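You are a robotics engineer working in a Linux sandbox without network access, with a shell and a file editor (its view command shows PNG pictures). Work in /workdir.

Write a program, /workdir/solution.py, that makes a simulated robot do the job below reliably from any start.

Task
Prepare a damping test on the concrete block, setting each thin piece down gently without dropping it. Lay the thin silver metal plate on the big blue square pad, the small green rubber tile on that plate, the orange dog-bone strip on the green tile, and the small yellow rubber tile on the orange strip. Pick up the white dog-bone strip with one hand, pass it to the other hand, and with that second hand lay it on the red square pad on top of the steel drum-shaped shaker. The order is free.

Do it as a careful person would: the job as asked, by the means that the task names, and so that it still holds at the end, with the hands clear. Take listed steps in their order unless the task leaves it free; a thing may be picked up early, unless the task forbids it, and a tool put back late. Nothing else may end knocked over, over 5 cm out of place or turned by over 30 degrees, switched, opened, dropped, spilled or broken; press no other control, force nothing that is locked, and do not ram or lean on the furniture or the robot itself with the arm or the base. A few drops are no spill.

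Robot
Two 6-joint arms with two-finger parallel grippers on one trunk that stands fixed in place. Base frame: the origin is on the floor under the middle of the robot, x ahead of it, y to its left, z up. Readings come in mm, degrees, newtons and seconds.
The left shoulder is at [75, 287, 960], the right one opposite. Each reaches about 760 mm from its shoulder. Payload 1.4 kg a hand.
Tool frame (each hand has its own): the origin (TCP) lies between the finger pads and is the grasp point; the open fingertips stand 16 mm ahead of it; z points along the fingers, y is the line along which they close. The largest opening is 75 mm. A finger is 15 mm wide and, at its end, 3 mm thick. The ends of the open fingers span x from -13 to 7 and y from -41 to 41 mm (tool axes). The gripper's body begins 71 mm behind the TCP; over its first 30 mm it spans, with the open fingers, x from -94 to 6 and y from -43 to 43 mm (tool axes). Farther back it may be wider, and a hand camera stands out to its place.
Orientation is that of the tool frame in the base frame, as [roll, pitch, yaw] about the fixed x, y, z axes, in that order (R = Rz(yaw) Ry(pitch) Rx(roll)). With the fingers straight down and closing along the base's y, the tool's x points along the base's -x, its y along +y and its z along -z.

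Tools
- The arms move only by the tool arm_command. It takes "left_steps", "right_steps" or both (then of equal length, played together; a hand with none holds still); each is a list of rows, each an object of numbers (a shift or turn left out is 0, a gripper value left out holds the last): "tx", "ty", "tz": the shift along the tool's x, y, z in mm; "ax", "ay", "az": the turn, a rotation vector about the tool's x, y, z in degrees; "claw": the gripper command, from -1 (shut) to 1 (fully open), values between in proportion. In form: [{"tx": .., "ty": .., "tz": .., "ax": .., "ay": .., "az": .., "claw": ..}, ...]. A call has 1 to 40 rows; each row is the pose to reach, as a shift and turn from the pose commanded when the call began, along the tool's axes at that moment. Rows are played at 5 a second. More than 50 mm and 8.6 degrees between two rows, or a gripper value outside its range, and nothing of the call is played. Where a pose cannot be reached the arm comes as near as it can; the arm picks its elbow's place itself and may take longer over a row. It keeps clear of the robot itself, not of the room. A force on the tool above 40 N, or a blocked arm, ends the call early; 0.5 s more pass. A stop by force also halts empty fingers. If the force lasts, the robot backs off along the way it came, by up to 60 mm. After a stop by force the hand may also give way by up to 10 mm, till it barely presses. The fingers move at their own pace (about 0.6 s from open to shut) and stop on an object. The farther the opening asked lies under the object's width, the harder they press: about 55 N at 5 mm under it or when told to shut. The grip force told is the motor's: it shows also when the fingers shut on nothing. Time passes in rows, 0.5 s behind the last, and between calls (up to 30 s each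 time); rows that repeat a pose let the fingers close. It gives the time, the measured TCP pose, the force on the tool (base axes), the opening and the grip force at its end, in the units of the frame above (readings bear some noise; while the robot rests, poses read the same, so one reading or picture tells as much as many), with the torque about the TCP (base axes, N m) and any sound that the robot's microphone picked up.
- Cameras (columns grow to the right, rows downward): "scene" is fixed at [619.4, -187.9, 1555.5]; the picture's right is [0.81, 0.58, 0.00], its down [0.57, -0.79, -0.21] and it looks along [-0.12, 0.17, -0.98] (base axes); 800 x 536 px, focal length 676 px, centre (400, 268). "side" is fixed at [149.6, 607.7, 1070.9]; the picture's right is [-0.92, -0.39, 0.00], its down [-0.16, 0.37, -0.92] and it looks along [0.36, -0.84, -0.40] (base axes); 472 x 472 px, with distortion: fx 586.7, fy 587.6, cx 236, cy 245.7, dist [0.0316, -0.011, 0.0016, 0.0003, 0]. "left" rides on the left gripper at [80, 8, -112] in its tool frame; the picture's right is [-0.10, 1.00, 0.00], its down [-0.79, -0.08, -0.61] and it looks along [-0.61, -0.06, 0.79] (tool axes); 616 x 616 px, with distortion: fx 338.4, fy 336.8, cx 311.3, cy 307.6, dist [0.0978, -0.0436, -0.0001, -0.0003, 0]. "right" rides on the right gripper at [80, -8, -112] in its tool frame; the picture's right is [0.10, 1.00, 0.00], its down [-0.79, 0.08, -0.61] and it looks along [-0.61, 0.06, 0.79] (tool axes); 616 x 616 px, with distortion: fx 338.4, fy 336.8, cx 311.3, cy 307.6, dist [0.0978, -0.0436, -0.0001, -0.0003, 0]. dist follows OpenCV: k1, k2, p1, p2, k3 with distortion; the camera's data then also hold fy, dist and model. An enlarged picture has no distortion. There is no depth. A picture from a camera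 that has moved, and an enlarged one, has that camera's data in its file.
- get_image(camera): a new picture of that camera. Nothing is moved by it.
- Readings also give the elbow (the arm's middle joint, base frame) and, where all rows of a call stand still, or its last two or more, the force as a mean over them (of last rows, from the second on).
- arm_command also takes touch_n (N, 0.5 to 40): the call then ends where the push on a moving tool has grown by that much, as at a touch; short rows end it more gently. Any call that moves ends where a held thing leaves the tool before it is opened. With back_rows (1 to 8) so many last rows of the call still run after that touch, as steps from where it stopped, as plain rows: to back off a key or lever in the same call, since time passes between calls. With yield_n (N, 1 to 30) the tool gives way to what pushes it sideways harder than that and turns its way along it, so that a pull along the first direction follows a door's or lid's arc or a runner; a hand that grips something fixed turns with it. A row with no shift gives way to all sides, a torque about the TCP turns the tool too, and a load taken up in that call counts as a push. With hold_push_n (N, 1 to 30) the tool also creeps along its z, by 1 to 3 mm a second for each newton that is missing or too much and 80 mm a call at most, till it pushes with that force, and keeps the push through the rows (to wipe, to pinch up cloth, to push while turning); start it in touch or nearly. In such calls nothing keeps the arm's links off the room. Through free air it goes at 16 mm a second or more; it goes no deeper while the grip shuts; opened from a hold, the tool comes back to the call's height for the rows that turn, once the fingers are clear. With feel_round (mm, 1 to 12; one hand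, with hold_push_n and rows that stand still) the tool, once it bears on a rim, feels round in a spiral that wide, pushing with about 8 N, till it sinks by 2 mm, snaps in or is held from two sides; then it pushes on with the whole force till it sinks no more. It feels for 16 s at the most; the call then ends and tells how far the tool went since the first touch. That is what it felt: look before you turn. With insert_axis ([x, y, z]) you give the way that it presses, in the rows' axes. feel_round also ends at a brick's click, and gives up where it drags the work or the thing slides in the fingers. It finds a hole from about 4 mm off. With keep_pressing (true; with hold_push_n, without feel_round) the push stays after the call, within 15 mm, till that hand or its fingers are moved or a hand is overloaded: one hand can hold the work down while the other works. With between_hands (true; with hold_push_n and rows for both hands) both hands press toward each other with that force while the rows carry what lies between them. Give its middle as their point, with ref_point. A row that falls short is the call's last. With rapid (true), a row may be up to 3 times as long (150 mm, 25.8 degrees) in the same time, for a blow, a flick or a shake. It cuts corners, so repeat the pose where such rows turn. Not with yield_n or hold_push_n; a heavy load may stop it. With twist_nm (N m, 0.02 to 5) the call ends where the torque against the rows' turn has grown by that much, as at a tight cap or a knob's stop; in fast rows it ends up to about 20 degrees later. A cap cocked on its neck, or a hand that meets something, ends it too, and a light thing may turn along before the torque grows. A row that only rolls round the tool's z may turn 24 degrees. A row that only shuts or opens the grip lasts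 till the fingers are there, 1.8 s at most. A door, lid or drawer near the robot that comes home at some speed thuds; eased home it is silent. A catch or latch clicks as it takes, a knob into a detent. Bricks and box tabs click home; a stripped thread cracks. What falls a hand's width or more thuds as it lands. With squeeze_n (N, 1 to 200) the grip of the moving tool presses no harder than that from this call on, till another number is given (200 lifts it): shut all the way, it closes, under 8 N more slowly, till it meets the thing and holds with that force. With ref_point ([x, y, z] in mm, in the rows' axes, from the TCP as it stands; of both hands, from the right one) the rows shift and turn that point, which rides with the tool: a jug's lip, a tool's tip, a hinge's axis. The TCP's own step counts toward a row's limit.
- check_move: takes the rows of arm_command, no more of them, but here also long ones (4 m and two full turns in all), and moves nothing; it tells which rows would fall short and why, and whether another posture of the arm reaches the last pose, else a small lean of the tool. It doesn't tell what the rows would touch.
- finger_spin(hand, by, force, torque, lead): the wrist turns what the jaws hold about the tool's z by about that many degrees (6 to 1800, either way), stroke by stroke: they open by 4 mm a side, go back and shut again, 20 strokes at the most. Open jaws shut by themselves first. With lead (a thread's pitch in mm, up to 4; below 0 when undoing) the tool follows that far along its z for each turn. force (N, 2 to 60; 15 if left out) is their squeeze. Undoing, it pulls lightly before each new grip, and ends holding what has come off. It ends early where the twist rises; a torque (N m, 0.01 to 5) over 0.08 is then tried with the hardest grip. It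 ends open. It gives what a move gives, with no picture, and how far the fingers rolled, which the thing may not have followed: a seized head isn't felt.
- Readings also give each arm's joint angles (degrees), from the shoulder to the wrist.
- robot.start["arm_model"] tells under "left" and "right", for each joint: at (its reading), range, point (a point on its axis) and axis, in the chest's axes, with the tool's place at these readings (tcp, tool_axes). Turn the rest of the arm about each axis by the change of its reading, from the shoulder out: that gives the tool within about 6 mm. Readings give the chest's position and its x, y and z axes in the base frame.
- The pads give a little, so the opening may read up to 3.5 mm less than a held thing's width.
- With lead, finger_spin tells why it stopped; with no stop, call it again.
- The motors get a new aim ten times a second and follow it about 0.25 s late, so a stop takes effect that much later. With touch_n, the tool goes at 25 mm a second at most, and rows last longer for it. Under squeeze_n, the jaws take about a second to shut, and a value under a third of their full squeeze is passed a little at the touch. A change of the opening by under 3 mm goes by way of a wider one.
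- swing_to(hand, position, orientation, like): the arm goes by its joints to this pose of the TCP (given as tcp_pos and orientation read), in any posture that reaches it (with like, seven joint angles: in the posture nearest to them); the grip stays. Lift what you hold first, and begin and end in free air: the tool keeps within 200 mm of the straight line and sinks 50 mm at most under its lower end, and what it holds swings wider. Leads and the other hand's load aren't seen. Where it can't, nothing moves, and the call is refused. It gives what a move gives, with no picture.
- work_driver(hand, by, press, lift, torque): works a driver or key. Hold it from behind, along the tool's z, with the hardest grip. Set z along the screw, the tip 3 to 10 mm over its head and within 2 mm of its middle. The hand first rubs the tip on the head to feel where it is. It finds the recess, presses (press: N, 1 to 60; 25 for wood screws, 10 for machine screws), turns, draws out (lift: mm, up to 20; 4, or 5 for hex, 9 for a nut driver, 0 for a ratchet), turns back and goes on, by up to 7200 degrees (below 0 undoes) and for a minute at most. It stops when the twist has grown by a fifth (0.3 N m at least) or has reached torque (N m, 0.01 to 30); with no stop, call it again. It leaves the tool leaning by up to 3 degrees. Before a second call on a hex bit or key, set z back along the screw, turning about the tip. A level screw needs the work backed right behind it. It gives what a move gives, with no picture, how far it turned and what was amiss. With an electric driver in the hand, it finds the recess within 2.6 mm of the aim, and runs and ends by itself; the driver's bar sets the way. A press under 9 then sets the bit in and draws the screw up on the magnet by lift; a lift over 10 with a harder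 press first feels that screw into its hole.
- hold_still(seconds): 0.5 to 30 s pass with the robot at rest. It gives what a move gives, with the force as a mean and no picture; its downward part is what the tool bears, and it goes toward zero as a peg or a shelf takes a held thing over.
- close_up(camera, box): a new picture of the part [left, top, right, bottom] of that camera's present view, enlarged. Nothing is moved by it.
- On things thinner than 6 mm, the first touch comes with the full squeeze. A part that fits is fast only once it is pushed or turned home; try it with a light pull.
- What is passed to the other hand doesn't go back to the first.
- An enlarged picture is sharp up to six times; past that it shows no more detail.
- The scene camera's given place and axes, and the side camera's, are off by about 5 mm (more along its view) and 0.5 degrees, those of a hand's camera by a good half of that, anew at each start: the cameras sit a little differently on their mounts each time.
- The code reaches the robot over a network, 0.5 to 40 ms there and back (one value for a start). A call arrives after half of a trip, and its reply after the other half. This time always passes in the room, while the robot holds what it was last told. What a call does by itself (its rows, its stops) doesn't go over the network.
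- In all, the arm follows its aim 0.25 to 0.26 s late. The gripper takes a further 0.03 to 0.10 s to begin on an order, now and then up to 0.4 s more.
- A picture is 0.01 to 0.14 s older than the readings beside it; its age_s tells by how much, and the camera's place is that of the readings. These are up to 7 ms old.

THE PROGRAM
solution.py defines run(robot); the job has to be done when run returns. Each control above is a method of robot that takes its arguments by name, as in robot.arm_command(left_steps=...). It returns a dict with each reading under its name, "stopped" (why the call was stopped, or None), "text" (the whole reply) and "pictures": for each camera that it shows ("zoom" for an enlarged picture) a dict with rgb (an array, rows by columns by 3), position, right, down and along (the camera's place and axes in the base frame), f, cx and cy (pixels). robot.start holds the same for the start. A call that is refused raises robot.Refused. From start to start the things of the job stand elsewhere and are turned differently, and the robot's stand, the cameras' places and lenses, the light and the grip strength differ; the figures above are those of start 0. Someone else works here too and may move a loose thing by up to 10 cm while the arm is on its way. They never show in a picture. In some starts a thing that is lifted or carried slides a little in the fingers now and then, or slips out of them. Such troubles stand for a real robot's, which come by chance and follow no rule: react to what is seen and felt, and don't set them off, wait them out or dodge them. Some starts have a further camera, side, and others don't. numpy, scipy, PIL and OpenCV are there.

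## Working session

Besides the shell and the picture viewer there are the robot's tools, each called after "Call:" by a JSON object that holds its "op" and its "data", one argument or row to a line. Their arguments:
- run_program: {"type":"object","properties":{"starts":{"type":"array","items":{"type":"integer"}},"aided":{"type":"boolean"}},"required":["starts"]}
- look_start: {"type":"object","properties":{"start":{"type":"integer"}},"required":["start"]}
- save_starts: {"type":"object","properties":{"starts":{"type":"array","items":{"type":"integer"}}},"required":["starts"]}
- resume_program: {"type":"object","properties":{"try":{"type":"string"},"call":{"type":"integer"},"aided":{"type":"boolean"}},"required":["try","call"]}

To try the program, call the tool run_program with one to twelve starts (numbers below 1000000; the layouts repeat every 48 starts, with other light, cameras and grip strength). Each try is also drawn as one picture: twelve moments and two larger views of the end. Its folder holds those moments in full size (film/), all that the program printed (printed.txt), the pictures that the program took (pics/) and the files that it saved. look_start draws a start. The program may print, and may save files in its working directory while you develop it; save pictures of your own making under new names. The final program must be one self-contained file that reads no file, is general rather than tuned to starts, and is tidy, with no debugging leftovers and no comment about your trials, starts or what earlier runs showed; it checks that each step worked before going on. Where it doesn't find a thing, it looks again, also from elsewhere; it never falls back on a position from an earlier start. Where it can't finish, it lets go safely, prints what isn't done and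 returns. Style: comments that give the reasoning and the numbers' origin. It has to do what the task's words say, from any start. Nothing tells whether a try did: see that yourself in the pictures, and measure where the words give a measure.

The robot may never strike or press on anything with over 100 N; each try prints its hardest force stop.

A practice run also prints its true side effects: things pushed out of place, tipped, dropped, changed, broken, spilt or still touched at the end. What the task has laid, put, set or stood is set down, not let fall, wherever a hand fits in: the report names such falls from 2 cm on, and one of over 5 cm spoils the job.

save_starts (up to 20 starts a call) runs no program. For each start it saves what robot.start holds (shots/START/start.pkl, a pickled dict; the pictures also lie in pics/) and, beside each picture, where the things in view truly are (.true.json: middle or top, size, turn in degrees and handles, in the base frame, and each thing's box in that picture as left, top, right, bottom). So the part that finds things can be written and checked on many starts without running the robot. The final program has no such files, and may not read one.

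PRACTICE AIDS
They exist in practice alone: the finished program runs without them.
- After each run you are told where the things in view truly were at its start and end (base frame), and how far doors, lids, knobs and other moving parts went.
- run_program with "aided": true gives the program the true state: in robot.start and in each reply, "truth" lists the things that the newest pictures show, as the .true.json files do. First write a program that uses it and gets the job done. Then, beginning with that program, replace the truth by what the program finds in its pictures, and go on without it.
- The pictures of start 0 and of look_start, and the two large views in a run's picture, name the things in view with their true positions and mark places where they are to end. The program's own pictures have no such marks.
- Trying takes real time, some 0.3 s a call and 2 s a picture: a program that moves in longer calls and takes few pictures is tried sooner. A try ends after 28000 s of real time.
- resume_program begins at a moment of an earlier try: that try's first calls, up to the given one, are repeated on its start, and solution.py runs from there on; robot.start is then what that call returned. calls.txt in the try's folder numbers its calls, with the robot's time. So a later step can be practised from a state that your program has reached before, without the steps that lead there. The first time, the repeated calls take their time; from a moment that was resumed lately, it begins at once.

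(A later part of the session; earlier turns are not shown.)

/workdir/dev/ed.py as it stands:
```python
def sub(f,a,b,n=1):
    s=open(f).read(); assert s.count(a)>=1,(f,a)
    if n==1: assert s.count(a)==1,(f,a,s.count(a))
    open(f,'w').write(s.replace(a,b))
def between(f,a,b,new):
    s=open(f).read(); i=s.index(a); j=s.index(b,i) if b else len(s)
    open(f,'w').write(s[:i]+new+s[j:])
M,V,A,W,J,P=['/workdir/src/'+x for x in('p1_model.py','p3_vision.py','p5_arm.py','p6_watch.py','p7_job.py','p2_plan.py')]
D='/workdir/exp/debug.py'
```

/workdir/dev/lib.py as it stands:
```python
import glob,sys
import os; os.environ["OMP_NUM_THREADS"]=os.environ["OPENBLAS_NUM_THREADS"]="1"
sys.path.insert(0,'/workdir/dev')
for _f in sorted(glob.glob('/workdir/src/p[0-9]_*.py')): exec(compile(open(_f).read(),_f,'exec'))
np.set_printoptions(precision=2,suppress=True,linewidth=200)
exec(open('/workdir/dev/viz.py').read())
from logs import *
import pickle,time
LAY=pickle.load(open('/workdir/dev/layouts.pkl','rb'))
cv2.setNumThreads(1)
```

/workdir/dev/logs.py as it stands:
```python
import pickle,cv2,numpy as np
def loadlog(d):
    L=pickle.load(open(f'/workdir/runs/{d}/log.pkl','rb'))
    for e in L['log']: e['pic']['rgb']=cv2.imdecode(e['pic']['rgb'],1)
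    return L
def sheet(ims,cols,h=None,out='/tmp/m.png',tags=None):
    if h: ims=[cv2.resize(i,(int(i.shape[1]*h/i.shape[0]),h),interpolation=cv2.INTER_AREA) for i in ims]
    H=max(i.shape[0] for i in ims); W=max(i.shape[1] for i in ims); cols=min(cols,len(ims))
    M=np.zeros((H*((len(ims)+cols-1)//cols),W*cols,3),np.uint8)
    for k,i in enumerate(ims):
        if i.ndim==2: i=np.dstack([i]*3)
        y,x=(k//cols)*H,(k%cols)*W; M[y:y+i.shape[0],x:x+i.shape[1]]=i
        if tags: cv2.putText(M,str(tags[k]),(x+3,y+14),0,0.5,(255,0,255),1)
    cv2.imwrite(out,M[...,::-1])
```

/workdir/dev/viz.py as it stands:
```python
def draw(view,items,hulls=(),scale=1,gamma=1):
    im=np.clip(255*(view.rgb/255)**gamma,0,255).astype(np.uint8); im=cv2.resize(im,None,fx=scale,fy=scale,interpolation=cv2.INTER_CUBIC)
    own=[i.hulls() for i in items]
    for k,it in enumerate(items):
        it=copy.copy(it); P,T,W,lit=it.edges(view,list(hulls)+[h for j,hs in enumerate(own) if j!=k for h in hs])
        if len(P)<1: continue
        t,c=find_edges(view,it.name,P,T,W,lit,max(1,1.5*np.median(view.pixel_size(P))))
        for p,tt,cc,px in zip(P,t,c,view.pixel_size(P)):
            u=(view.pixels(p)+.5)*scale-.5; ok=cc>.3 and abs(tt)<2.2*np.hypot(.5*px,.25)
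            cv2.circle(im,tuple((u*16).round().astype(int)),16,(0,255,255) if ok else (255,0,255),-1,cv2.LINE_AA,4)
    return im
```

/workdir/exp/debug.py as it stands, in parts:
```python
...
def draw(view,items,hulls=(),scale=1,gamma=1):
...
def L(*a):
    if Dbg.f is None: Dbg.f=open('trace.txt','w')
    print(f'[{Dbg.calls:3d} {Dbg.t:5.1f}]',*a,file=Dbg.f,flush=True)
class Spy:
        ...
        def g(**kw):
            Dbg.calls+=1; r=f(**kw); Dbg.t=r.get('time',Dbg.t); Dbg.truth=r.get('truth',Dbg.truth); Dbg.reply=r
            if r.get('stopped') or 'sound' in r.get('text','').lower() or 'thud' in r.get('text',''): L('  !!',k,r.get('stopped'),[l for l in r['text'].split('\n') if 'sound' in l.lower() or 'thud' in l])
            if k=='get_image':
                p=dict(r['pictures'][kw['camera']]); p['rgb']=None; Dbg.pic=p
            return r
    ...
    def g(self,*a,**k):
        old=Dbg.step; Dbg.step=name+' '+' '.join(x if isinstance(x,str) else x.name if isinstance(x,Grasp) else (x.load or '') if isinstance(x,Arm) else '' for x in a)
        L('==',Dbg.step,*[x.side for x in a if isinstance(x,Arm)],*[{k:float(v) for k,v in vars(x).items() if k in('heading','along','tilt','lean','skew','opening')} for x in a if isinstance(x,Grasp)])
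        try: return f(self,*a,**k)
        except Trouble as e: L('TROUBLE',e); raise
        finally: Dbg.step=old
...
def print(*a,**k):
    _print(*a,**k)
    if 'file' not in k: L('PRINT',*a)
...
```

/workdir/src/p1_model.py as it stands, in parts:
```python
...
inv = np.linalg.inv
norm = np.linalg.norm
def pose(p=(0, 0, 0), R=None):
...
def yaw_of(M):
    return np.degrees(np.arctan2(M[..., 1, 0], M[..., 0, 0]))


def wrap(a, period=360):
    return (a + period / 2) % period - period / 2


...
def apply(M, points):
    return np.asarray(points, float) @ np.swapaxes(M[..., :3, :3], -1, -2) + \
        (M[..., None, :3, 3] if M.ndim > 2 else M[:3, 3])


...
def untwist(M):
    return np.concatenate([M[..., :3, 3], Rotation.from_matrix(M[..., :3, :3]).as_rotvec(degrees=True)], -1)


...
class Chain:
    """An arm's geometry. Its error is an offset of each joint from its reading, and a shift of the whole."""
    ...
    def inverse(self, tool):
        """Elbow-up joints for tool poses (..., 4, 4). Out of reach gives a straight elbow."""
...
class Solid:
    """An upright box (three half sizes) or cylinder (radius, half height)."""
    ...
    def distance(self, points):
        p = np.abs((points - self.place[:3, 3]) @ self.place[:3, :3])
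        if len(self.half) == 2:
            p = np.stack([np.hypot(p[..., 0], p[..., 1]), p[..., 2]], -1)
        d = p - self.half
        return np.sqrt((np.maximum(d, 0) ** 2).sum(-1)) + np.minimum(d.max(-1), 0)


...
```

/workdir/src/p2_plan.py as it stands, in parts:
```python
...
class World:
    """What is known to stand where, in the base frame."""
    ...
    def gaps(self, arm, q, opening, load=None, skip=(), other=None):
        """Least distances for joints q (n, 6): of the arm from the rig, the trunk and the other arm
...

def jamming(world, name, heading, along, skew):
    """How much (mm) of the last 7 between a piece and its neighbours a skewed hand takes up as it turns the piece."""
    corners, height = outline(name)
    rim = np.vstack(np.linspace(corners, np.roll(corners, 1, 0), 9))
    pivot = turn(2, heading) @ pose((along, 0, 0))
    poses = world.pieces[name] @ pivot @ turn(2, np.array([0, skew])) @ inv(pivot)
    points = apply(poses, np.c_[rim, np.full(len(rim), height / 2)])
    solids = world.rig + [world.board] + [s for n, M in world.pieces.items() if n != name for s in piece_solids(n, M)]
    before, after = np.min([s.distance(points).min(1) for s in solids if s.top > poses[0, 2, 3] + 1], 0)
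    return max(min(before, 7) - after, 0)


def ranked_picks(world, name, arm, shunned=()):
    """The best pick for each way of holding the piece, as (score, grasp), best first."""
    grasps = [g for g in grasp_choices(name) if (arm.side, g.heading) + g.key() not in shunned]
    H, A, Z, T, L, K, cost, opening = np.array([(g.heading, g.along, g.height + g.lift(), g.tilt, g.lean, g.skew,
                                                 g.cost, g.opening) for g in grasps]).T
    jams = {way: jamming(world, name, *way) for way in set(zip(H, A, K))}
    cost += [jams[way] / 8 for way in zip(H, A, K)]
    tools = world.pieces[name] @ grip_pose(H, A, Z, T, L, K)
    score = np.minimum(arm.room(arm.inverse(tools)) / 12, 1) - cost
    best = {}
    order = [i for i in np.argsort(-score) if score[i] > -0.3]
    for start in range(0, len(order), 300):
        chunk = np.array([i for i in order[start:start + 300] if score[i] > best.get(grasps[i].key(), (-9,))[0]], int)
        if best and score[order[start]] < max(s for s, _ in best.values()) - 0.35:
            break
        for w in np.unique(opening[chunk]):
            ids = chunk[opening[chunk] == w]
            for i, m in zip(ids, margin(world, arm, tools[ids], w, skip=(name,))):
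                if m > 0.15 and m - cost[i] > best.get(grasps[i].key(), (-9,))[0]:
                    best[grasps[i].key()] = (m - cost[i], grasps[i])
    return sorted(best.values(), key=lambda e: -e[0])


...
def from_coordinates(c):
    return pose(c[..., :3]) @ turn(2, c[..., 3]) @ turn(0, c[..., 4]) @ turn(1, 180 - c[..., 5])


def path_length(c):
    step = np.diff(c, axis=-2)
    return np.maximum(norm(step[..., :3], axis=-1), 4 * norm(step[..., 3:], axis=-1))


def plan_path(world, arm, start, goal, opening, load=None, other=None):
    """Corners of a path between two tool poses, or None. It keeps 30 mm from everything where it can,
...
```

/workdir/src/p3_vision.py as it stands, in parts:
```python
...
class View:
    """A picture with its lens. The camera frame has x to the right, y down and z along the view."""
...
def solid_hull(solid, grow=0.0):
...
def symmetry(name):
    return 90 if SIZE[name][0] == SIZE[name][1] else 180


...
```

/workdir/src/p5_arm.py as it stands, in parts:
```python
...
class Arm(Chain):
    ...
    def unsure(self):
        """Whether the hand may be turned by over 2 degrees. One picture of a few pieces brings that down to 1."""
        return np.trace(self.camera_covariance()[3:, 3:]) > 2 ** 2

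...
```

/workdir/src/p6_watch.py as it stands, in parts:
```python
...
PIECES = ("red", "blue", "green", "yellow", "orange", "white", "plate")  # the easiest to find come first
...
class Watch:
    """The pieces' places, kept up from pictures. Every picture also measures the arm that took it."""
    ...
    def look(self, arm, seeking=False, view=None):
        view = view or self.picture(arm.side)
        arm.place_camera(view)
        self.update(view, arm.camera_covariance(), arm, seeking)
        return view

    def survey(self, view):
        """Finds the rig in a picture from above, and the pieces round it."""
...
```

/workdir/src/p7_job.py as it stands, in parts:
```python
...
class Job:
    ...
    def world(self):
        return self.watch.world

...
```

```bash
cd /workdir/dev && cat > jm.py <<'E'
from lib import *
w=World(*LAY[10]); print(inv(w.bench)@w.pieces['yellow'])
for k in(-10,10):
  for a in (-7,0,7): print(k,a,jamming(w,'yellow',0,a,k))
E
python3 jm.py; cat > stray.py <<'E'
from lib import *
import sys
out=[];t0=time.time()
for f in sorted(glob.glob('/workdir/runs/017_*/paths.pkl')):
    for b in pickle.load(open(f,'rb')):
        bench,pieces,side,err,start,goal,opening,load,other=pickle.loads(b)
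        if load is None: continue
        w=World(bench,pieces); arm=Chain(side,err); r=plan_path(w,arm,start,goal,opening,load,other)
        if r is None: print('NONE',f); continue
        c=np.vstack([np.linspace(a,b,15) for a,b in zip(r,r[1:])]); q=arm.inverse(from_coordinates(c)); g=np.array(w.gaps(arm,q,opening,load,(),other))
        P=apply(from_coordinates(c),[load[:,:3].mean(0)])[:,0]; d=Solid(w.block.place,w.block.half+(0,0,2000)).distance(P); L=np.r_[0,path_length(c)]
        out.append((L.sum(),L[d>-10].sum(),d.max(),d[[0,-1]].max(),g.min(),g[:,[0,-1]].min(),g.min(0)[10:-10].min()))
o=np.array(out); print(len(o),'len',o[:,0].mean(),'stray len',o[:,1].mean(),'share',(o[:,2]>-10).mean(),'mid gap',np.percentile(o[:,6],[0,10,50]),'t',(time.time()-t0)/len(o))
print(o[o[:,1]>0].round(0))
E
python3 stray.py
```

```text
[[  -0.03    1.      0.   -133.04]
 [  -1.     -0.03    0.    153.45]
 [   0.      0.      1.    572.  ]
 [   0.      0.      0.      1.  ]]
-10 -7 0
-10 0 0
-10 7 0
10 -7 0
10 0 0.00919311082694696
10 7 0
86 len 339.4734010387843 stray len 54.71778419937831 share 0.3953488372093023 mid gap [13.88 25.72 32.54] t 0.8346916658933773
[[276.  99.  11. -19.  14.  14.  25.]
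 [348.  21.  -6. -26.  27.  31.  27.]
 [190.  53.  14.  -2.  21.  21.  23.]
 [727. 462.  74. -17.  29.  39.  81.]
 [228. 102.  10. -25.  14.  20.  31.]
 [319.  70.  13. -14.  29.  29.  38.]
 [334.  81.  -0. -31.  27.  27.  33.]
 [396.  59.   2. -27.  27.  27.  40.]
 [517. 253.  45. -43.  17.  17.  60.]
 [334.  29.  -5. -33.  14.  14.  36.]
 [417.  30.   5. -40.  14.  14.  48.]
 [500. 281.  68. -38.  18.  18.  46.]
 [370.  81.   6. -32.  26.  26.  33.]
 [503.  42.   7. -41.  26.  26.  32.]
 [378. 177.  12. -23.  27.  27.  31.]
 [417. 157.  31. -43.  18.  18.  57.]
 [578. 570.  66. -11.  29.  29.  31.]
 [ 39.   3.  -7.  -7.  13.  13.  21.]
 [492.  10. -10. -39.  31.  31.  40.]
 [399. 144.  44. -39.   5.   5.  29.]
 [570.  13.  -8. -59.  30.  30.  34.]
 [336. 221.  30.  -1.  25.  25.  48.]
 [458. 156.  23. -33.   9.   9.  38.]
 [322.  46.   0. -39.  17.  17.  63.]
 [523. 362.  63. -39.  28.  33.  30.]
 [285. 146.  38. -35.  27.  27.  34.]
 [520.   9. -10. -42.  21.  21.  49.]
 [471. 126.  12. -38.  19.  19.  32.]
 [151. 115.  -2.  -2.  15.  18.  20.]
 [729. 480.  71. -15.  28.  40.  78.]
 [318.  70.  13. -16.  30.  30.  37.]
 [335. 112.  22. -38.  15.  15.  43.]
 [397.  53.   1. -25.  25.  25.  41.]
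 [377.  73.  16. -41.  18.  18.  34.]]
```

```bash
cd /workdir && cat > /tmp/e.py <<'E'
import sys; sys.path.insert(0,'/workdir/dev')
from ed import *
between(P,'def jamming(','def ranked_picks(','')
sub(P,'''    jams = {way: jamming(world, name, *way) for way in set(zip(H, A, K))}
    cost += [jams[way] / 8 for way in zip(H, A, K)]
''','')
E
python3 /tmp/e.py; grep -n 'pl->\|==\|LOST' runs/023_start100/trace.txt | cut -c1-230 | tail -32; grep -B6 -A6 'white piece is not to be seen' runs/023_start108/trace.txt | cut -c1-220
```

```text
1:[  2   1.6] look0S - re1.0/0.9 bl0.9/1.0 gr1.0/1.0 ye0.9/1.0 or1.0/1.0 wh1.0/1.0 pl1.0/1.0 bo0.9/0.6 bl->[421.7 -45.3 550. ] gr->[321.9  40.  550. ] ye->[467.1  15.1 572. ] or->[468.5  84.9 550. ] wh->[501.4 187.  550. ] pl->[ 5
2:[  2   1.6] look1S l bl1.0/1.0 gr1.0/1.0 ye1.0/1.0 or1.0/1.0 wh1.0/1.0 pl1.0/1.0 bo1.0/0.5 tip[ 292.6  157.3 1012.7] d[-6.5  2.7 -7.1  1.3 -2.6 -2.8] pl->[ 555.1 -216.4  550. ][ 2.5  3.6  0.   0.  -0.  -0.3] 3.2s
4:[  2   1.6] == pick  white left {'heading': 180.0, 'along': -47.0, 'tilt': 25.0, 'lean': 6.0, 'skew': 0.0, 'opening': 37.0}
24:[ 19  49.3] == pick  white left {'heading': 180.0, 'along': -47.0, 'tilt': 35.0, 'lean': 6.0, 'skew': 20.0, 'opening': 37.0}
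37:[ 31  74.1] == hand_over white left
60:[ 49 121.7] == lay white right
76:[ 63 147.5] == pick  plate right {'heading': 0.0, 'along': 0.0, 'tilt': 0.0, 'lean': 0.0, 'skew': 0.0, 'opening': 43.0}
91:[ 76 173.3] == lay plate right
99:[ 81 182.9] == hunt plate
138:[100 247.6] == hunt plate
173:[117 311.9] == hunt plate
208:[134 375.7] == hunt plate
222:[142 410.7] look50S r pl0.7/0.5 bo1.0/0.2 tip[ 543.4 -192.4  650.6] d[ 0.7  0.3  0.8  0.   0.  -0. ] pl->[ 909.7 -175.5  550. ] 3.6s
223:[142 410.7] == clear_away plate
226:[142 410.7] == hunt plate
255:[156 458.4] == hunt plate
269:[164 487.9] look61S r pl0.7/0.5 bo1.0/0.2 tip[ 545.9 -192.2  650.9] d[-0.5  0.1 -0.2 -0.  -0.1 -0. ] pl->[ 910.6 -176.9  550. ] 3.5s
270:[164 487.9] == clear_away plate
273:[164 487.9] == hunt plate
302:[178 535.1] == hunt plate
337:[195 596.8] == hunt plate
363:[209 649.1] look81S r pl0.6/0.9 bo0.9/0.3 tip[ 607.3 -266.7  751.9] d[ 0.1  1.1 -0.2 -0.1  0.1 -0. ] pl->[ 869.9 -124.1  550. ] 3.5s
364:[209 649.1] == clear_away plate
367:[209 649.1] == hunt plate
396:[223 692.4] == hunt plate
410:[231 722.2] look92S r pl0.8/0.5 bo1.0/0.2 tip[ 547.1 -193.2  650.6] d[-0.2  0.1 -0.2  0.  -0.1  0. ] pl->[ 912.  -176.7  550. ] 2.7s
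411:[231 722.2] == finish 
[ 20  61.6]   move l len553 miss[ 0.2 -1.  -0.4][ 0.1  0.1 -0. ] F[ 2.1 -1.1 -0.8] w12.3
[ 21  61.6] look8S l bl0.9/0.1 gr0.6/1.0 ye0.9/1.0 or1.0/0.5 wh0.8/0.8 bo1.0/0.2 tip[446.2 142.3 666.9] d[ 0.8 -0.1  0.  -0.   0.  -0.3] wh->[467.9 146.3 550. ] 4.5s
[ 21  61.6] == pick  white left {'heading': 180.0, 'along': -47.0, 'tilt': 30.0, 'lean': 0.0, 'skew': 0.0, 'opening': 37.0}
[ 21  61.6]   path least35 0.1s kind1 ends51,35
[ 22  77.6]   move l len526 miss[ 0.9 -0.4  1.5][-0.3  0.2  0.1] F[ 0.4 -0.4 -1.6] w36.8
[ 23  77.6] look9S l bl1.0/1.0 gr0.6/0.6 ye1.0/0.4 or1.0/1.0 pl0.3/0.2 wh0.4/0.6 bo1.0/0.1 tip[477.9 197.4 590.8] d[ 0.5  0.8  0.3 -0.   0.3  0.5] 4.3s
[ 23  77.6] TROUBLE the white piece is not to be seen in its place
[ 23  77.6] PRINT Setback: the white piece is not to be seen in its place.
[ 23  77.6] == pick  white left {'heading': 180.0, 'along': -47.0, 'tilt': 35.0, 'lean': 0.0, 'skew': 0.0, 'opening': 37.0}
[ 23  77.6]   path least35 0.0s kind1 ends35,40
[ 24  89.5]   move l len31 miss[-0.3 -0.   0.1][-0.   0.1 -0. ] F[ 0.  -0.4 -1.4] w36.8
[ 25  89.5] look10S l bl1.0/1.0 gr0.6/0.6 ye1.0/0.3 or1.0/1.0 pl0.6/0.1 wh0.5/0.6 bo1.0/0.2 tip[481.1 227.9 589.9] d[ 0.8  1.  -0.4 -0.2 -0.   0.2] wh->[465.2 145.2 550. ][-1.4  2.5  0.  -0.  -0.  -2.6] 4.0s
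[ 26  96.0]   move l len43 miss[ 0.9  1.2 -0. ][-0.2  0.  -0.1] F[ 1.  -0.2 -0.7] w36.8
[ 27  96.0] look11  l bl0.7/0.8 gr0.6/0.6 ye0.9/0.3 or1.0/0.8 wh0.5/0.6 bo1.0/0.1 tip[476.5 198.3 562.6] d[ 1.  -0.2 -0.3 -0.1  0.  -0.2] 0.7s
```

```bash
cd /workdir && ls shots | sort -n | tr '\n' ' '; ls dev; cat dev/logs.py | head -40
```

```text
0 1 2 3 4 5 6 7 8 9 10 11 12 13 14 15 16 17 18 19 20 21 22 23 24 25 26 27 28 29 30 31 32 33 34 35 36 37 38 39 40 41 42 43 44 45 46 47 48 49 50 51 52 53 54 55 56 57 58 59 an.py
colstat.py
conf.py
ed.py
feas.py
feas2.py
feas3.py
feas4.py
g1.py
g2.py
g3.py
geo.py
grips.py
jm.py
layouts.pkl
lib.py
logs.py
mini.py
mk.py
mont.py
moves.py
ov.py
replay.py
rp.py
slides.py
stray.py
summ.py
t_bench.py
t_cam.py
t_col.py
t_col2.py
t_col3.py
t_dims.py
t_err.py
t_fing.py
t_fing2.py
t_hand.py
t_load.py
t_mount.py
t_moved.py
t_scene.py
t_watch.py
tips.py
tk.py
tmp_t.py
touch.py
tr.py
tt.sh
un.py
viz.py
vl.py
import pickle,cv2,numpy as np
def loadlog(d):
    L=pickle.load(open(f'/workdir/runs/{d}/log.pkl','rb'))
    for e in L['log']: e['pic']['rgb']=cv2.imdecode(e['pic']['rgb'],1)
    return L
def sheet(ims,cols,h=None,out='/tmp/m.png',tags=None):
    if h: ims=[cv2.resize(i,(int(i.shape[1]*h/i.shape[0]),h),interpolation=cv2.INTER_AREA) for i in ims]
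    H=max(i.shape[0] for i in ims); W=max(i.shape[1] for i in ims); cols=min(cols,len(ims))
    M=np.zeros((H*((len(ims)+cols-1)//cols),W*cols,3),np.uint8)
    for k,i in enumerate(ims):
        if i.ndim==2: i=np.dstack([i]*3)
        y,x=(k//cols)*H,(k%cols)*W; M[y:y+i.shape[0],x:x+i.shape[1]]=i
        if tags: cv2.putText(M,str(tags[k]),(x+3,y+14),0,0.5,(255,0,255),1)
    cv2.imwrite(out,M[...,::-1])
```

```bash
cd /workdir && cat dev/t_watch.py; cat dev/viz.py | head -50
```

```text
from lib import *
import geo
ims=[];tags=[]
for s in map(int,sys.argv[1:]):
    st=geo.load(s); B,P=LAY[s%48]; t0=time.time()
    class R: start=st
    arms={k:Arm(R,k) for k in OTHER}; w=Watch(R,arms)
    upd=w.update
    def u(view,*a,**k):
        it=upd(view,*a,**k); ims.append(draw(view,it)); tags.append(s); return it
    w.update=u
    def rep():
        d=np.median([w.world.pieces[n][:2,3]-P[n][:2,3] for n in w.world.pieces],0)
        o=f'd{d.round(0)} b{(untwist(inv(B)@pose((*-d,0))@w.world.bench)[[0,1,5]]).round(0)}'
        for n in PIECES:
            if n not in w.world.pieces: o+=f' {n[:2]} --- '; continue
            M=w.world.pieces[n]; e=norm(M[:3,3]-P[n][:3,3]-(*d,0)); ey=wrap(yaw_of(M)-yaw_of(P[n]),symmetry(n))
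            o+=f' {n[:2]}{e:4.1f}{"!" if e>8 or abs(ey)>6 else " "}'
        return o
    if not w.survey(View(st['pictures']['scene'],w.gains['scene'])): print(s,'NO BENCH'); continue
    line=f'{s:2d} '+rep(); t1=time.time()
    for k,a in arms.items():
        w.look(a,True,View(st['pictures'][k],w.gains[k])); line+=f' |{k[0]} '+''.join(sorted(n[0] for n in w.confirmed))
    w.centre()
    print(line,'\n   ',rep(),' '.join(str(a.error.round(1)) for a in arms.values()),'%.1f %.1f'%(t1-t0,time.time()-t1),flush=True)
sheet(ims[:12],3,400,tags=tags)
def draw(view,items,hulls=(),scale=1,gamma=1):
    im=np.clip(255*(view.rgb/255)**gamma,0,255).astype(np.uint8); im=cv2.resize(im,None,fx=scale,fy=scale,interpolation=cv2.INTER_CUBIC)
    own=[i.hulls() for i in items]
    for k,it in enumerate(items):
        it=copy.copy(it); P,T,W,lit=it.edges(view,list(hulls)+[h for j,hs in enumerate(own) if j!=k for h in hs])
        if len(P)<1: continue
        t,c=find_edges(view,it.name,P,T,W,lit,max(1,1.5*np.median(view.pixel_size(P))))
        for p,tt,cc,px in zip(P,t,c,view.pixel_size(P)):
            u=(view.pixels(p)+.5)*scale-.5; ok=cc>.3 and abs(tt)<2.2*np.hypot(.5*px,.25)
            cv2.circle(im,tuple((u*16).round().astype(int)),16,(0,255,255) if ok else (255,0,255),-1,cv2.LINE_AA,4)
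    return im
```

Call:
{"op": "save_starts", "data": {
  "starts": [200,201,202,203,204,205,206,207,208,209,210,211,212,213,214,215,216,217,218,219]
}}

```text
shots/200: start.pkl, pics/000_scene.true.json, pics/000_right.true.json, pics/000_left.true.json, pics/000_side.true.json
shots/201: start.pkl, pics/000_scene.true.json, pics/000_right.true.json, pics/000_left.true.json, pics/000_side.true.json
shots/202: start.pkl, pics/000_scene.true.json, pics/000_right.true.json, pics/000_left.true.json, pics/000_side.true.json
shots/203: start.pkl, pics/000_scene.true.json, pics/000_right.true.json, pics/000_left.true.json, pics/000_side.true.json
shots/204: start.pkl, pics/000_scene.true.json, pics/000_right.true.json, pics/000_left.true.json, pics/000_side.true.json
shots/205: start.pkl, pics/000_scene.true.json, pics/000_right.true.json, pics/000_left.true.json, pics/000_side.true.json
shots/206: start.pkl, pics/000_scene.true.json, pics/000_right.true.json, pics/000_left.true.json, pics/000_side.true.json
shots/207: start.pkl, pics/000_scene.true.json, pics/000_right.true.json, pics/000_left.true.json, pics/000_side.true.json
shots/208: start.pkl, pics/000_scene.true.json, pics/000_right.true.json, pics/000_left.true.json, pics/000_side.true.json
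shots/209: start.pkl, pics/000_scene.true.json, pics/000_right.true.json, pics/000_left.true.json, pics/000_side.true.json
shots/210: start.pkl, pics/000_scene.true.json, pics/000_right.true.json, pics/000_left.true.json, pics/000_side.true.json
shots/211: start.pkl, pics/000_scene.true.json, pics/000_right.true.json, pics/000_left.true.json, pics/000_side.true.json
shots/212: start.pkl, pics/000_scene.true.json, pics/000_right.true.json, pics/000_left.true.json, pics/000_side.true.json
shots/213: start.pkl, pics/000_scene.true.json, pics/000_right.true.json, pics/000_left.true.json, pics/000_side.true.json
shots/214: start.pkl, pics/000_scene.true.json, pics/000_right.true.json, pics/000_left.true.json, pics/000_side.true.json
shots/215: start.pkl, pics/000_scene.true.json, pics/000_right.true.json, pics/000_left.true.json, pics/000_side.true.json
shots/216: start.pkl, pics/000_scene.true.json, pics/000_right.true.json, pics/000_left.true.json, pics/000_side.true.json
shots/217: start.pkl, pics/000_scene.true.json, pics/000_right.true.json, pics/000_left.true.json, pics/000_side.true.json
shots/218: start.pkl, pics/000_scene.true.json, pics/000_right.true.json, pics/000_left.true.json, pics/000_side.true.json
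shots/219: start.pkl, pics/000_scene.true.json, pics/000_right.true.json, pics/000_left.true.json, pics/000_side.true.json
```

Call:
{"op": "save_starts", "data": {
  "starts": [220,221,222,223,224,225,226,227,228,229,230,231,232,233,234,235,236,237,238,239]
}}

```text
shots/220: start.pkl, pics/000_scene.true.json, pics/000_right.true.json, pics/000_left.true.json, pics/000_side.true.json
shots/221: start.pkl, pics/000_scene.true.json, pics/000_right.true.json, pics/000_left.true.json, pics/000_side.true.json
shots/222: start.pkl, pics/000_scene.true.json, pics/000_right.true.json, pics/000_left.true.json, pics/000_side.true.json
shots/223: start.pkl, pics/000_scene.true.json, pics/000_right.true.json, pics/000_left.true.json, pics/000_side.true.json
shots/224: start.pkl, pics/000_scene.true.json, pics/000_right.true.json, pics/000_left.true.json, pics/000_side.true.json
shots/225: start.pkl, pics/000_scene.true.json, pics/000_right.true.json, pics/000_left.true.json, pics/000_side.true.json
shots/226: start.pkl, pics/000_scene.true.json, pics/000_right.true.json, pics/000_left.true.json, pics/000_side.true.json
shots/227: start.pkl, pics/000_scene.true.json, pics/000_right.true.json, pics/000_left.true.json, pics/000_side.true.json
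shots/228: start.pkl, pics/000_scene.true.json, pics/000_right.true.json, pics/000_left.true.json, pics/000_side.true.json
shots/229: start.pkl, pics/000_scene.true.json, pics/000_right.true.json, pics/000_left.true.json, pics/000_side.true.json
shots/230: start.pkl, pics/000_scene.true.json, pics/000_right.true.json, pics/000_left.true.json, pics/000_side.true.json
shots/231: start.pkl, pics/000_scene.true.json, pics/000_right.true.json, pics/000_left.true.json, pics/000_side.true.json
shots/232: start.pkl, pics/000_scene.true.json, pics/000_right.true.json, pics/000_left.true.json, pics/000_side.true.json
shots/233: start.pkl, pics/000_scene.true.json, pics/000_right.true.json, pics/000_left.true.json, pics/000_side.true.json
shots/234: start.pkl, pics/000_scene.true.json, pics/000_right.true.json, pics/000_left.true.json, pics/000_side.true.json
shots/235: start.pkl, pics/000_scene.true.json, pics/000_right.true.json, pics/000_left.true.json, pics/000_side.true.json
shots/236: start.pkl, pics/000_scene.true.json, pics/000_right.true.json, pics/000_left.true.json, pics/000_side.true.json
shots/237: start.pkl, pics/000_scene.true.json, pics/000_right.true.json, pics/000_left.true.json, pics/000_side.true.json
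shots/238: start.pkl, pics/000_scene.true.json, pics/000_right.true.json, pics/000_left.true.json, pics/000_side.true.json
shots/239: start.pkl, pics/000_scene.true.json, pics/000_right.true.json, pics/000_left.true.json, pics/000_side.true.json
```

Call:
{"op": "save_starts", "data": {
  "starts": [240,241,242,243,244,245,246,247,250,298,346,394,230,278,326,374,235,283,331,379]
}}

```text
shots/240: start.pkl, pics/000_scene.true.json, pics/000_right.true.json, pics/000_left.true.json, pics/000_side.true.json
shots/241: start.pkl, pics/000_scene.true.json, pics/000_right.true.json, pics/000_left.true.json, pics/000_side.true.json
shots/242: start.pkl, pics/000_scene.true.json, pics/000_right.true.json, pics/000_left.true.json, pics/000_side.true.json
shots/243: start.pkl, pics/000_scene.true.json, pics/000_right.true.json, pics/000_left.true.json, pics/000_side.true.json
shots/244: start.pkl, pics/000_scene.true.json, pics/000_right.true.json, pics/000_left.true.json, pics/000_side.true.json
shots/245: start.pkl, pics/000_scene.true.json, pics/000_right.true.json, pics/000_left.true.json, pics/000_side.true.json
shots/246: start.pkl, pics/000_scene.true.json, pics/000_right.true.json, pics/000_left.true.json, pics/000_side.true.json
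shots/247: start.pkl, pics/000_scene.true.json, pics/000_right.true.json, pics/000_left.true.json, pics/000_side.true.json
shots/250: start.pkl, pics/000_scene.true.json, pics/000_right.true.json, pics/000_left.true.json, pics/000_side.true.json
shots/298: start.pkl, pics/000_scene.true.json, pics/000_right.true.json, pics/000_left.true.json, pics/000_side.true.json
shots/346: start.pkl, pics/000_scene.true.json, pics/000_right.true.json, pics/000_left.true.json, pics/000_side.true.json
shots/394: start.pkl, pics/000_scene.true.json, pics/000_right.true.json, pics/000_left.true.json, pics/000_side.true.json
shots/230: start.pkl, pics/000_scene.true.json, pics/000_right.true.json, pics/000_left.true.json, pics/000_side.true.json
shots/278: start.pkl, pics/000_scene.true.json, pics/000_right.true.json, pics/000_left.true.json, pics/000_side.true.json
shots/326: start.pkl, pics/000_scene.true.json, pics/000_right.true.json, pics/000_left.true.json, pics/000_side.true.json
shots/374: start.pkl, pics/000_scene.true.json, pics/000_right.true.json, pics/000_left.true.json, pics/000_side.true.json
shots/235: start.pkl, pics/000_scene.true.json, pics/000_right.true.json, pics/000_left.true.json, pics/000_side.true.json
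shots/283: start.pkl, pics/000_scene.true.json, pics/000_right.true.json, pics/000_left.true.json, pics/000_side.true.json
shots/331: start.pkl, pics/000_scene.true.json, pics/000_right.true.json, pics/000_left.true.json, pics/000_side.true.json
shots/379: start.pkl, pics/000_scene.true.json, pics/000_right.true.json, pics/000_left.true.json, pics/000_side.true.json
```

```bash
cd /workdir/dev && cat > t_begin.py <<'E'
from lib import *
for s in map(int,sys.argv[1:]):
    st=pickle.load(open(f'/workdir/shots/{s}/start.pkl','rb')); B,P=LAY[s%48]; t0=time.time()
    class R: start=st
    arms=[Arm(R,k) for k in ('left','right')]; arms[0].partner,arms[1].partner=arms[::-1]; w=Watch(R,arms)
    if not w.survey(View(st['pictures']['scene'],w.gains['scene'])): print(s,'NO BENCH',flush=True); continue
    for a in arms: w.look(a,True,View(st['pictures'][a.side],w.gains[a.side]))
    d=np.median([w.world.pieces[n][:2,3]-P[n][:2,3] for n in w.world.pieces],0); b=untwist(inv(B)@pose((*-d,0))@w.world.bench)[[0,1,5]]
    o=f'{s} d{norm(d):.0f}'+(f' BENCH{b.round(0)}' if norm(b[:2])>6 or abs(b[2])>2 else '')
    for n in PIECES:
        if n not in w.world.pieces: o+=f' no-{n}'; continue
        M=w.world.pieces[n]; e=norm(M[:3,3]-P[n][:3,3]-(*d,0)); ey=wrap(yaw_of(M)-yaw_of(P[n]),symmetry(n))
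        if e>8 or abs(ey)>6: o+=f' {n}{e:.0f}/{ey:.0f}!'
    o+=''.join(f' unsure-{a.side}' for a in arms if a.unsure())+''.join(f' mount{a.side[0]}-none' for a in arms if not a.mount_errors)
    print(o,flush=True)
E
(python3 t_begin.py $(seq 200 227) > /tmp/b1.txt 2>&1 &) ; python3 t_begin.py $(seq 228 247) 250 298 346 394 278 326 374 283 331 379 > /tmp/b2.txt 2>&1; sleep 10; cat /tmp/b1.txt /tmp/b2.txt | tr '\n' ';'
```

```text
200 d16;201 d3 mountl-none;202 d3 unsure-right mountl-none;203 d6 mountr-none;204 d10;205 d6 mountl-none;206 d4;207 d7 BENCH[-2. -0. -3.];208 d10;209 d10 mountl-none;210 d4 mountr-none;211 d4 mountl-none;212 d7 mountl-none;213 d8 mountr-none;214 d9 mountl-none;215 d7 mountr-none;216 d11 mountl-none;217 d10 mountl-none;218 d4;219 d9 mountl-none mountr-none;220 d13 mountr-none;221 d6 BENCH[-7. -3. -4.] mountl-none mountr-none;222 d6 mountl-none mountr-none;223 d20;224 d5 BENCH[-3.  2. -4.];225 d7 mountr-none;226 d4 mountl-none;227 d5 mountl-none mountr-none;228 d4;229 d7;230 d1 mountr-none;231 d8 mountl-none;232 d8 mountl-none;233 d7 mountr-none;234 d1 BENCH[-2.  0. -3.] mountl-none;235 d5 mountl-none;236 d13 mountl-none;237 d8 mountl-none;238 d4;239 d4 mountl-none mountr-none;240 d2;241 d4;242 d10 mountl-none;243 d7 mountl-none mountr-none;244 d9;245 d14 BENCH[-5.  4. -4.] mountl-none mountr-none;246 d15 mountl-none mountr-none;247 d5 mountr-none;250 d2 unsure-right mountl-none;298 d6 unsure-right mountl-none;346 d8 unsure-right;394 d2 unsure-right mountl-none;278 d11;326 d10 mountr-none;374 d15 mountr-none;283 d7 mountl-none;331 d7;379 d11;
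```

```bash
cd /workdir/dev && cat > t_b2.py <<'E'
from lib import *
ims=[];tags=[]
for s in map(int,sys.argv[1:]):
    st=pickle.load(open(f'/workdir/shots/{s}/start.pkl','rb')); B,P=LAY[s%48]; t0=time.time()
    class R: start=st
    arms=[Arm(R,k) for k in ('left','right')]; arms[0].partner,arms[1].partner=arms[::-1]; w=Watch(R,arms)
    upd=w.update; o=[]
    def u(view,*a,**k):
        y0=yaw_of(w.world.bench); it=upd(view,*a,**k); ims.append(draw(view,it,[solid_hull(s,1) for s in w.world.rig])); tags.append(s); o.append('%.1f>%.1f(%.1f/%.1f)'%(y0,yaw_of(w.world.bench),it[-1].support,it[-1].seen)); return it
    w.update=u
    w.survey(View(st['pictures']['scene'],w.gains['scene']))
    for a in arms: w.look(a,True,View(st['pictures'][a.side],w.gains[a.side]))
    print(s,'true %.1f'%yaw_of(B),o,'red %.1f'%yaw_of(w.world.pieces['red']),'%.1f'%yaw_of(P['red']))
sheet(ims[:12],3,360,tags=tags)
E
python3 t_b2.py 207 221 224 245 234 200 204
```

```text
207 true 46.9 ['44.0>44.0(0.4/0.5)', '44.0>44.1(0.6/0.3)', '44.1>44.2(0.7/0.2)'] red 44.4 -45.0
221 true 1.9 ['-2.0>-2.0(0.8/0.3)', '-2.0>-2.0(0.4/0.5)', '-2.0>-1.9(0.5/0.4)'] red -0.3 -90.0
224 true 1.9 ['-2.0>-2.0(0.3/0.3)', '-2.0>-2.0(0.2/0.5)', '-2.0>-2.0(0.3/0.4)'] red -0.7 -90.0
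245 true 1.9 ['-2.0>-2.0(0.2/0.3)', '-2.0>-2.0(0.2/0.5)', '-2.0>-2.0(0.3/0.3)'] red -0.3 -90.0
234 true 46.9 ['44.0>44.0(0.4/0.5)', '44.0>44.1(0.5/0.5)', '44.1>44.2(0.6/0.4)'] red 44.6 -45.0
200 true 46.9 ['46.0>46.2(0.5/0.5)', '46.2>46.3(0.8/0.4)', '46.3>46.4(0.8/0.4)'] red 44.7 -45.0
204 true 1.9 ['0.0>0.2(0.7/0.5)', '0.2>0.5(0.9/0.5)', '0.5>0.7(1.0/0.3)'] red -0.1 -90.0
```

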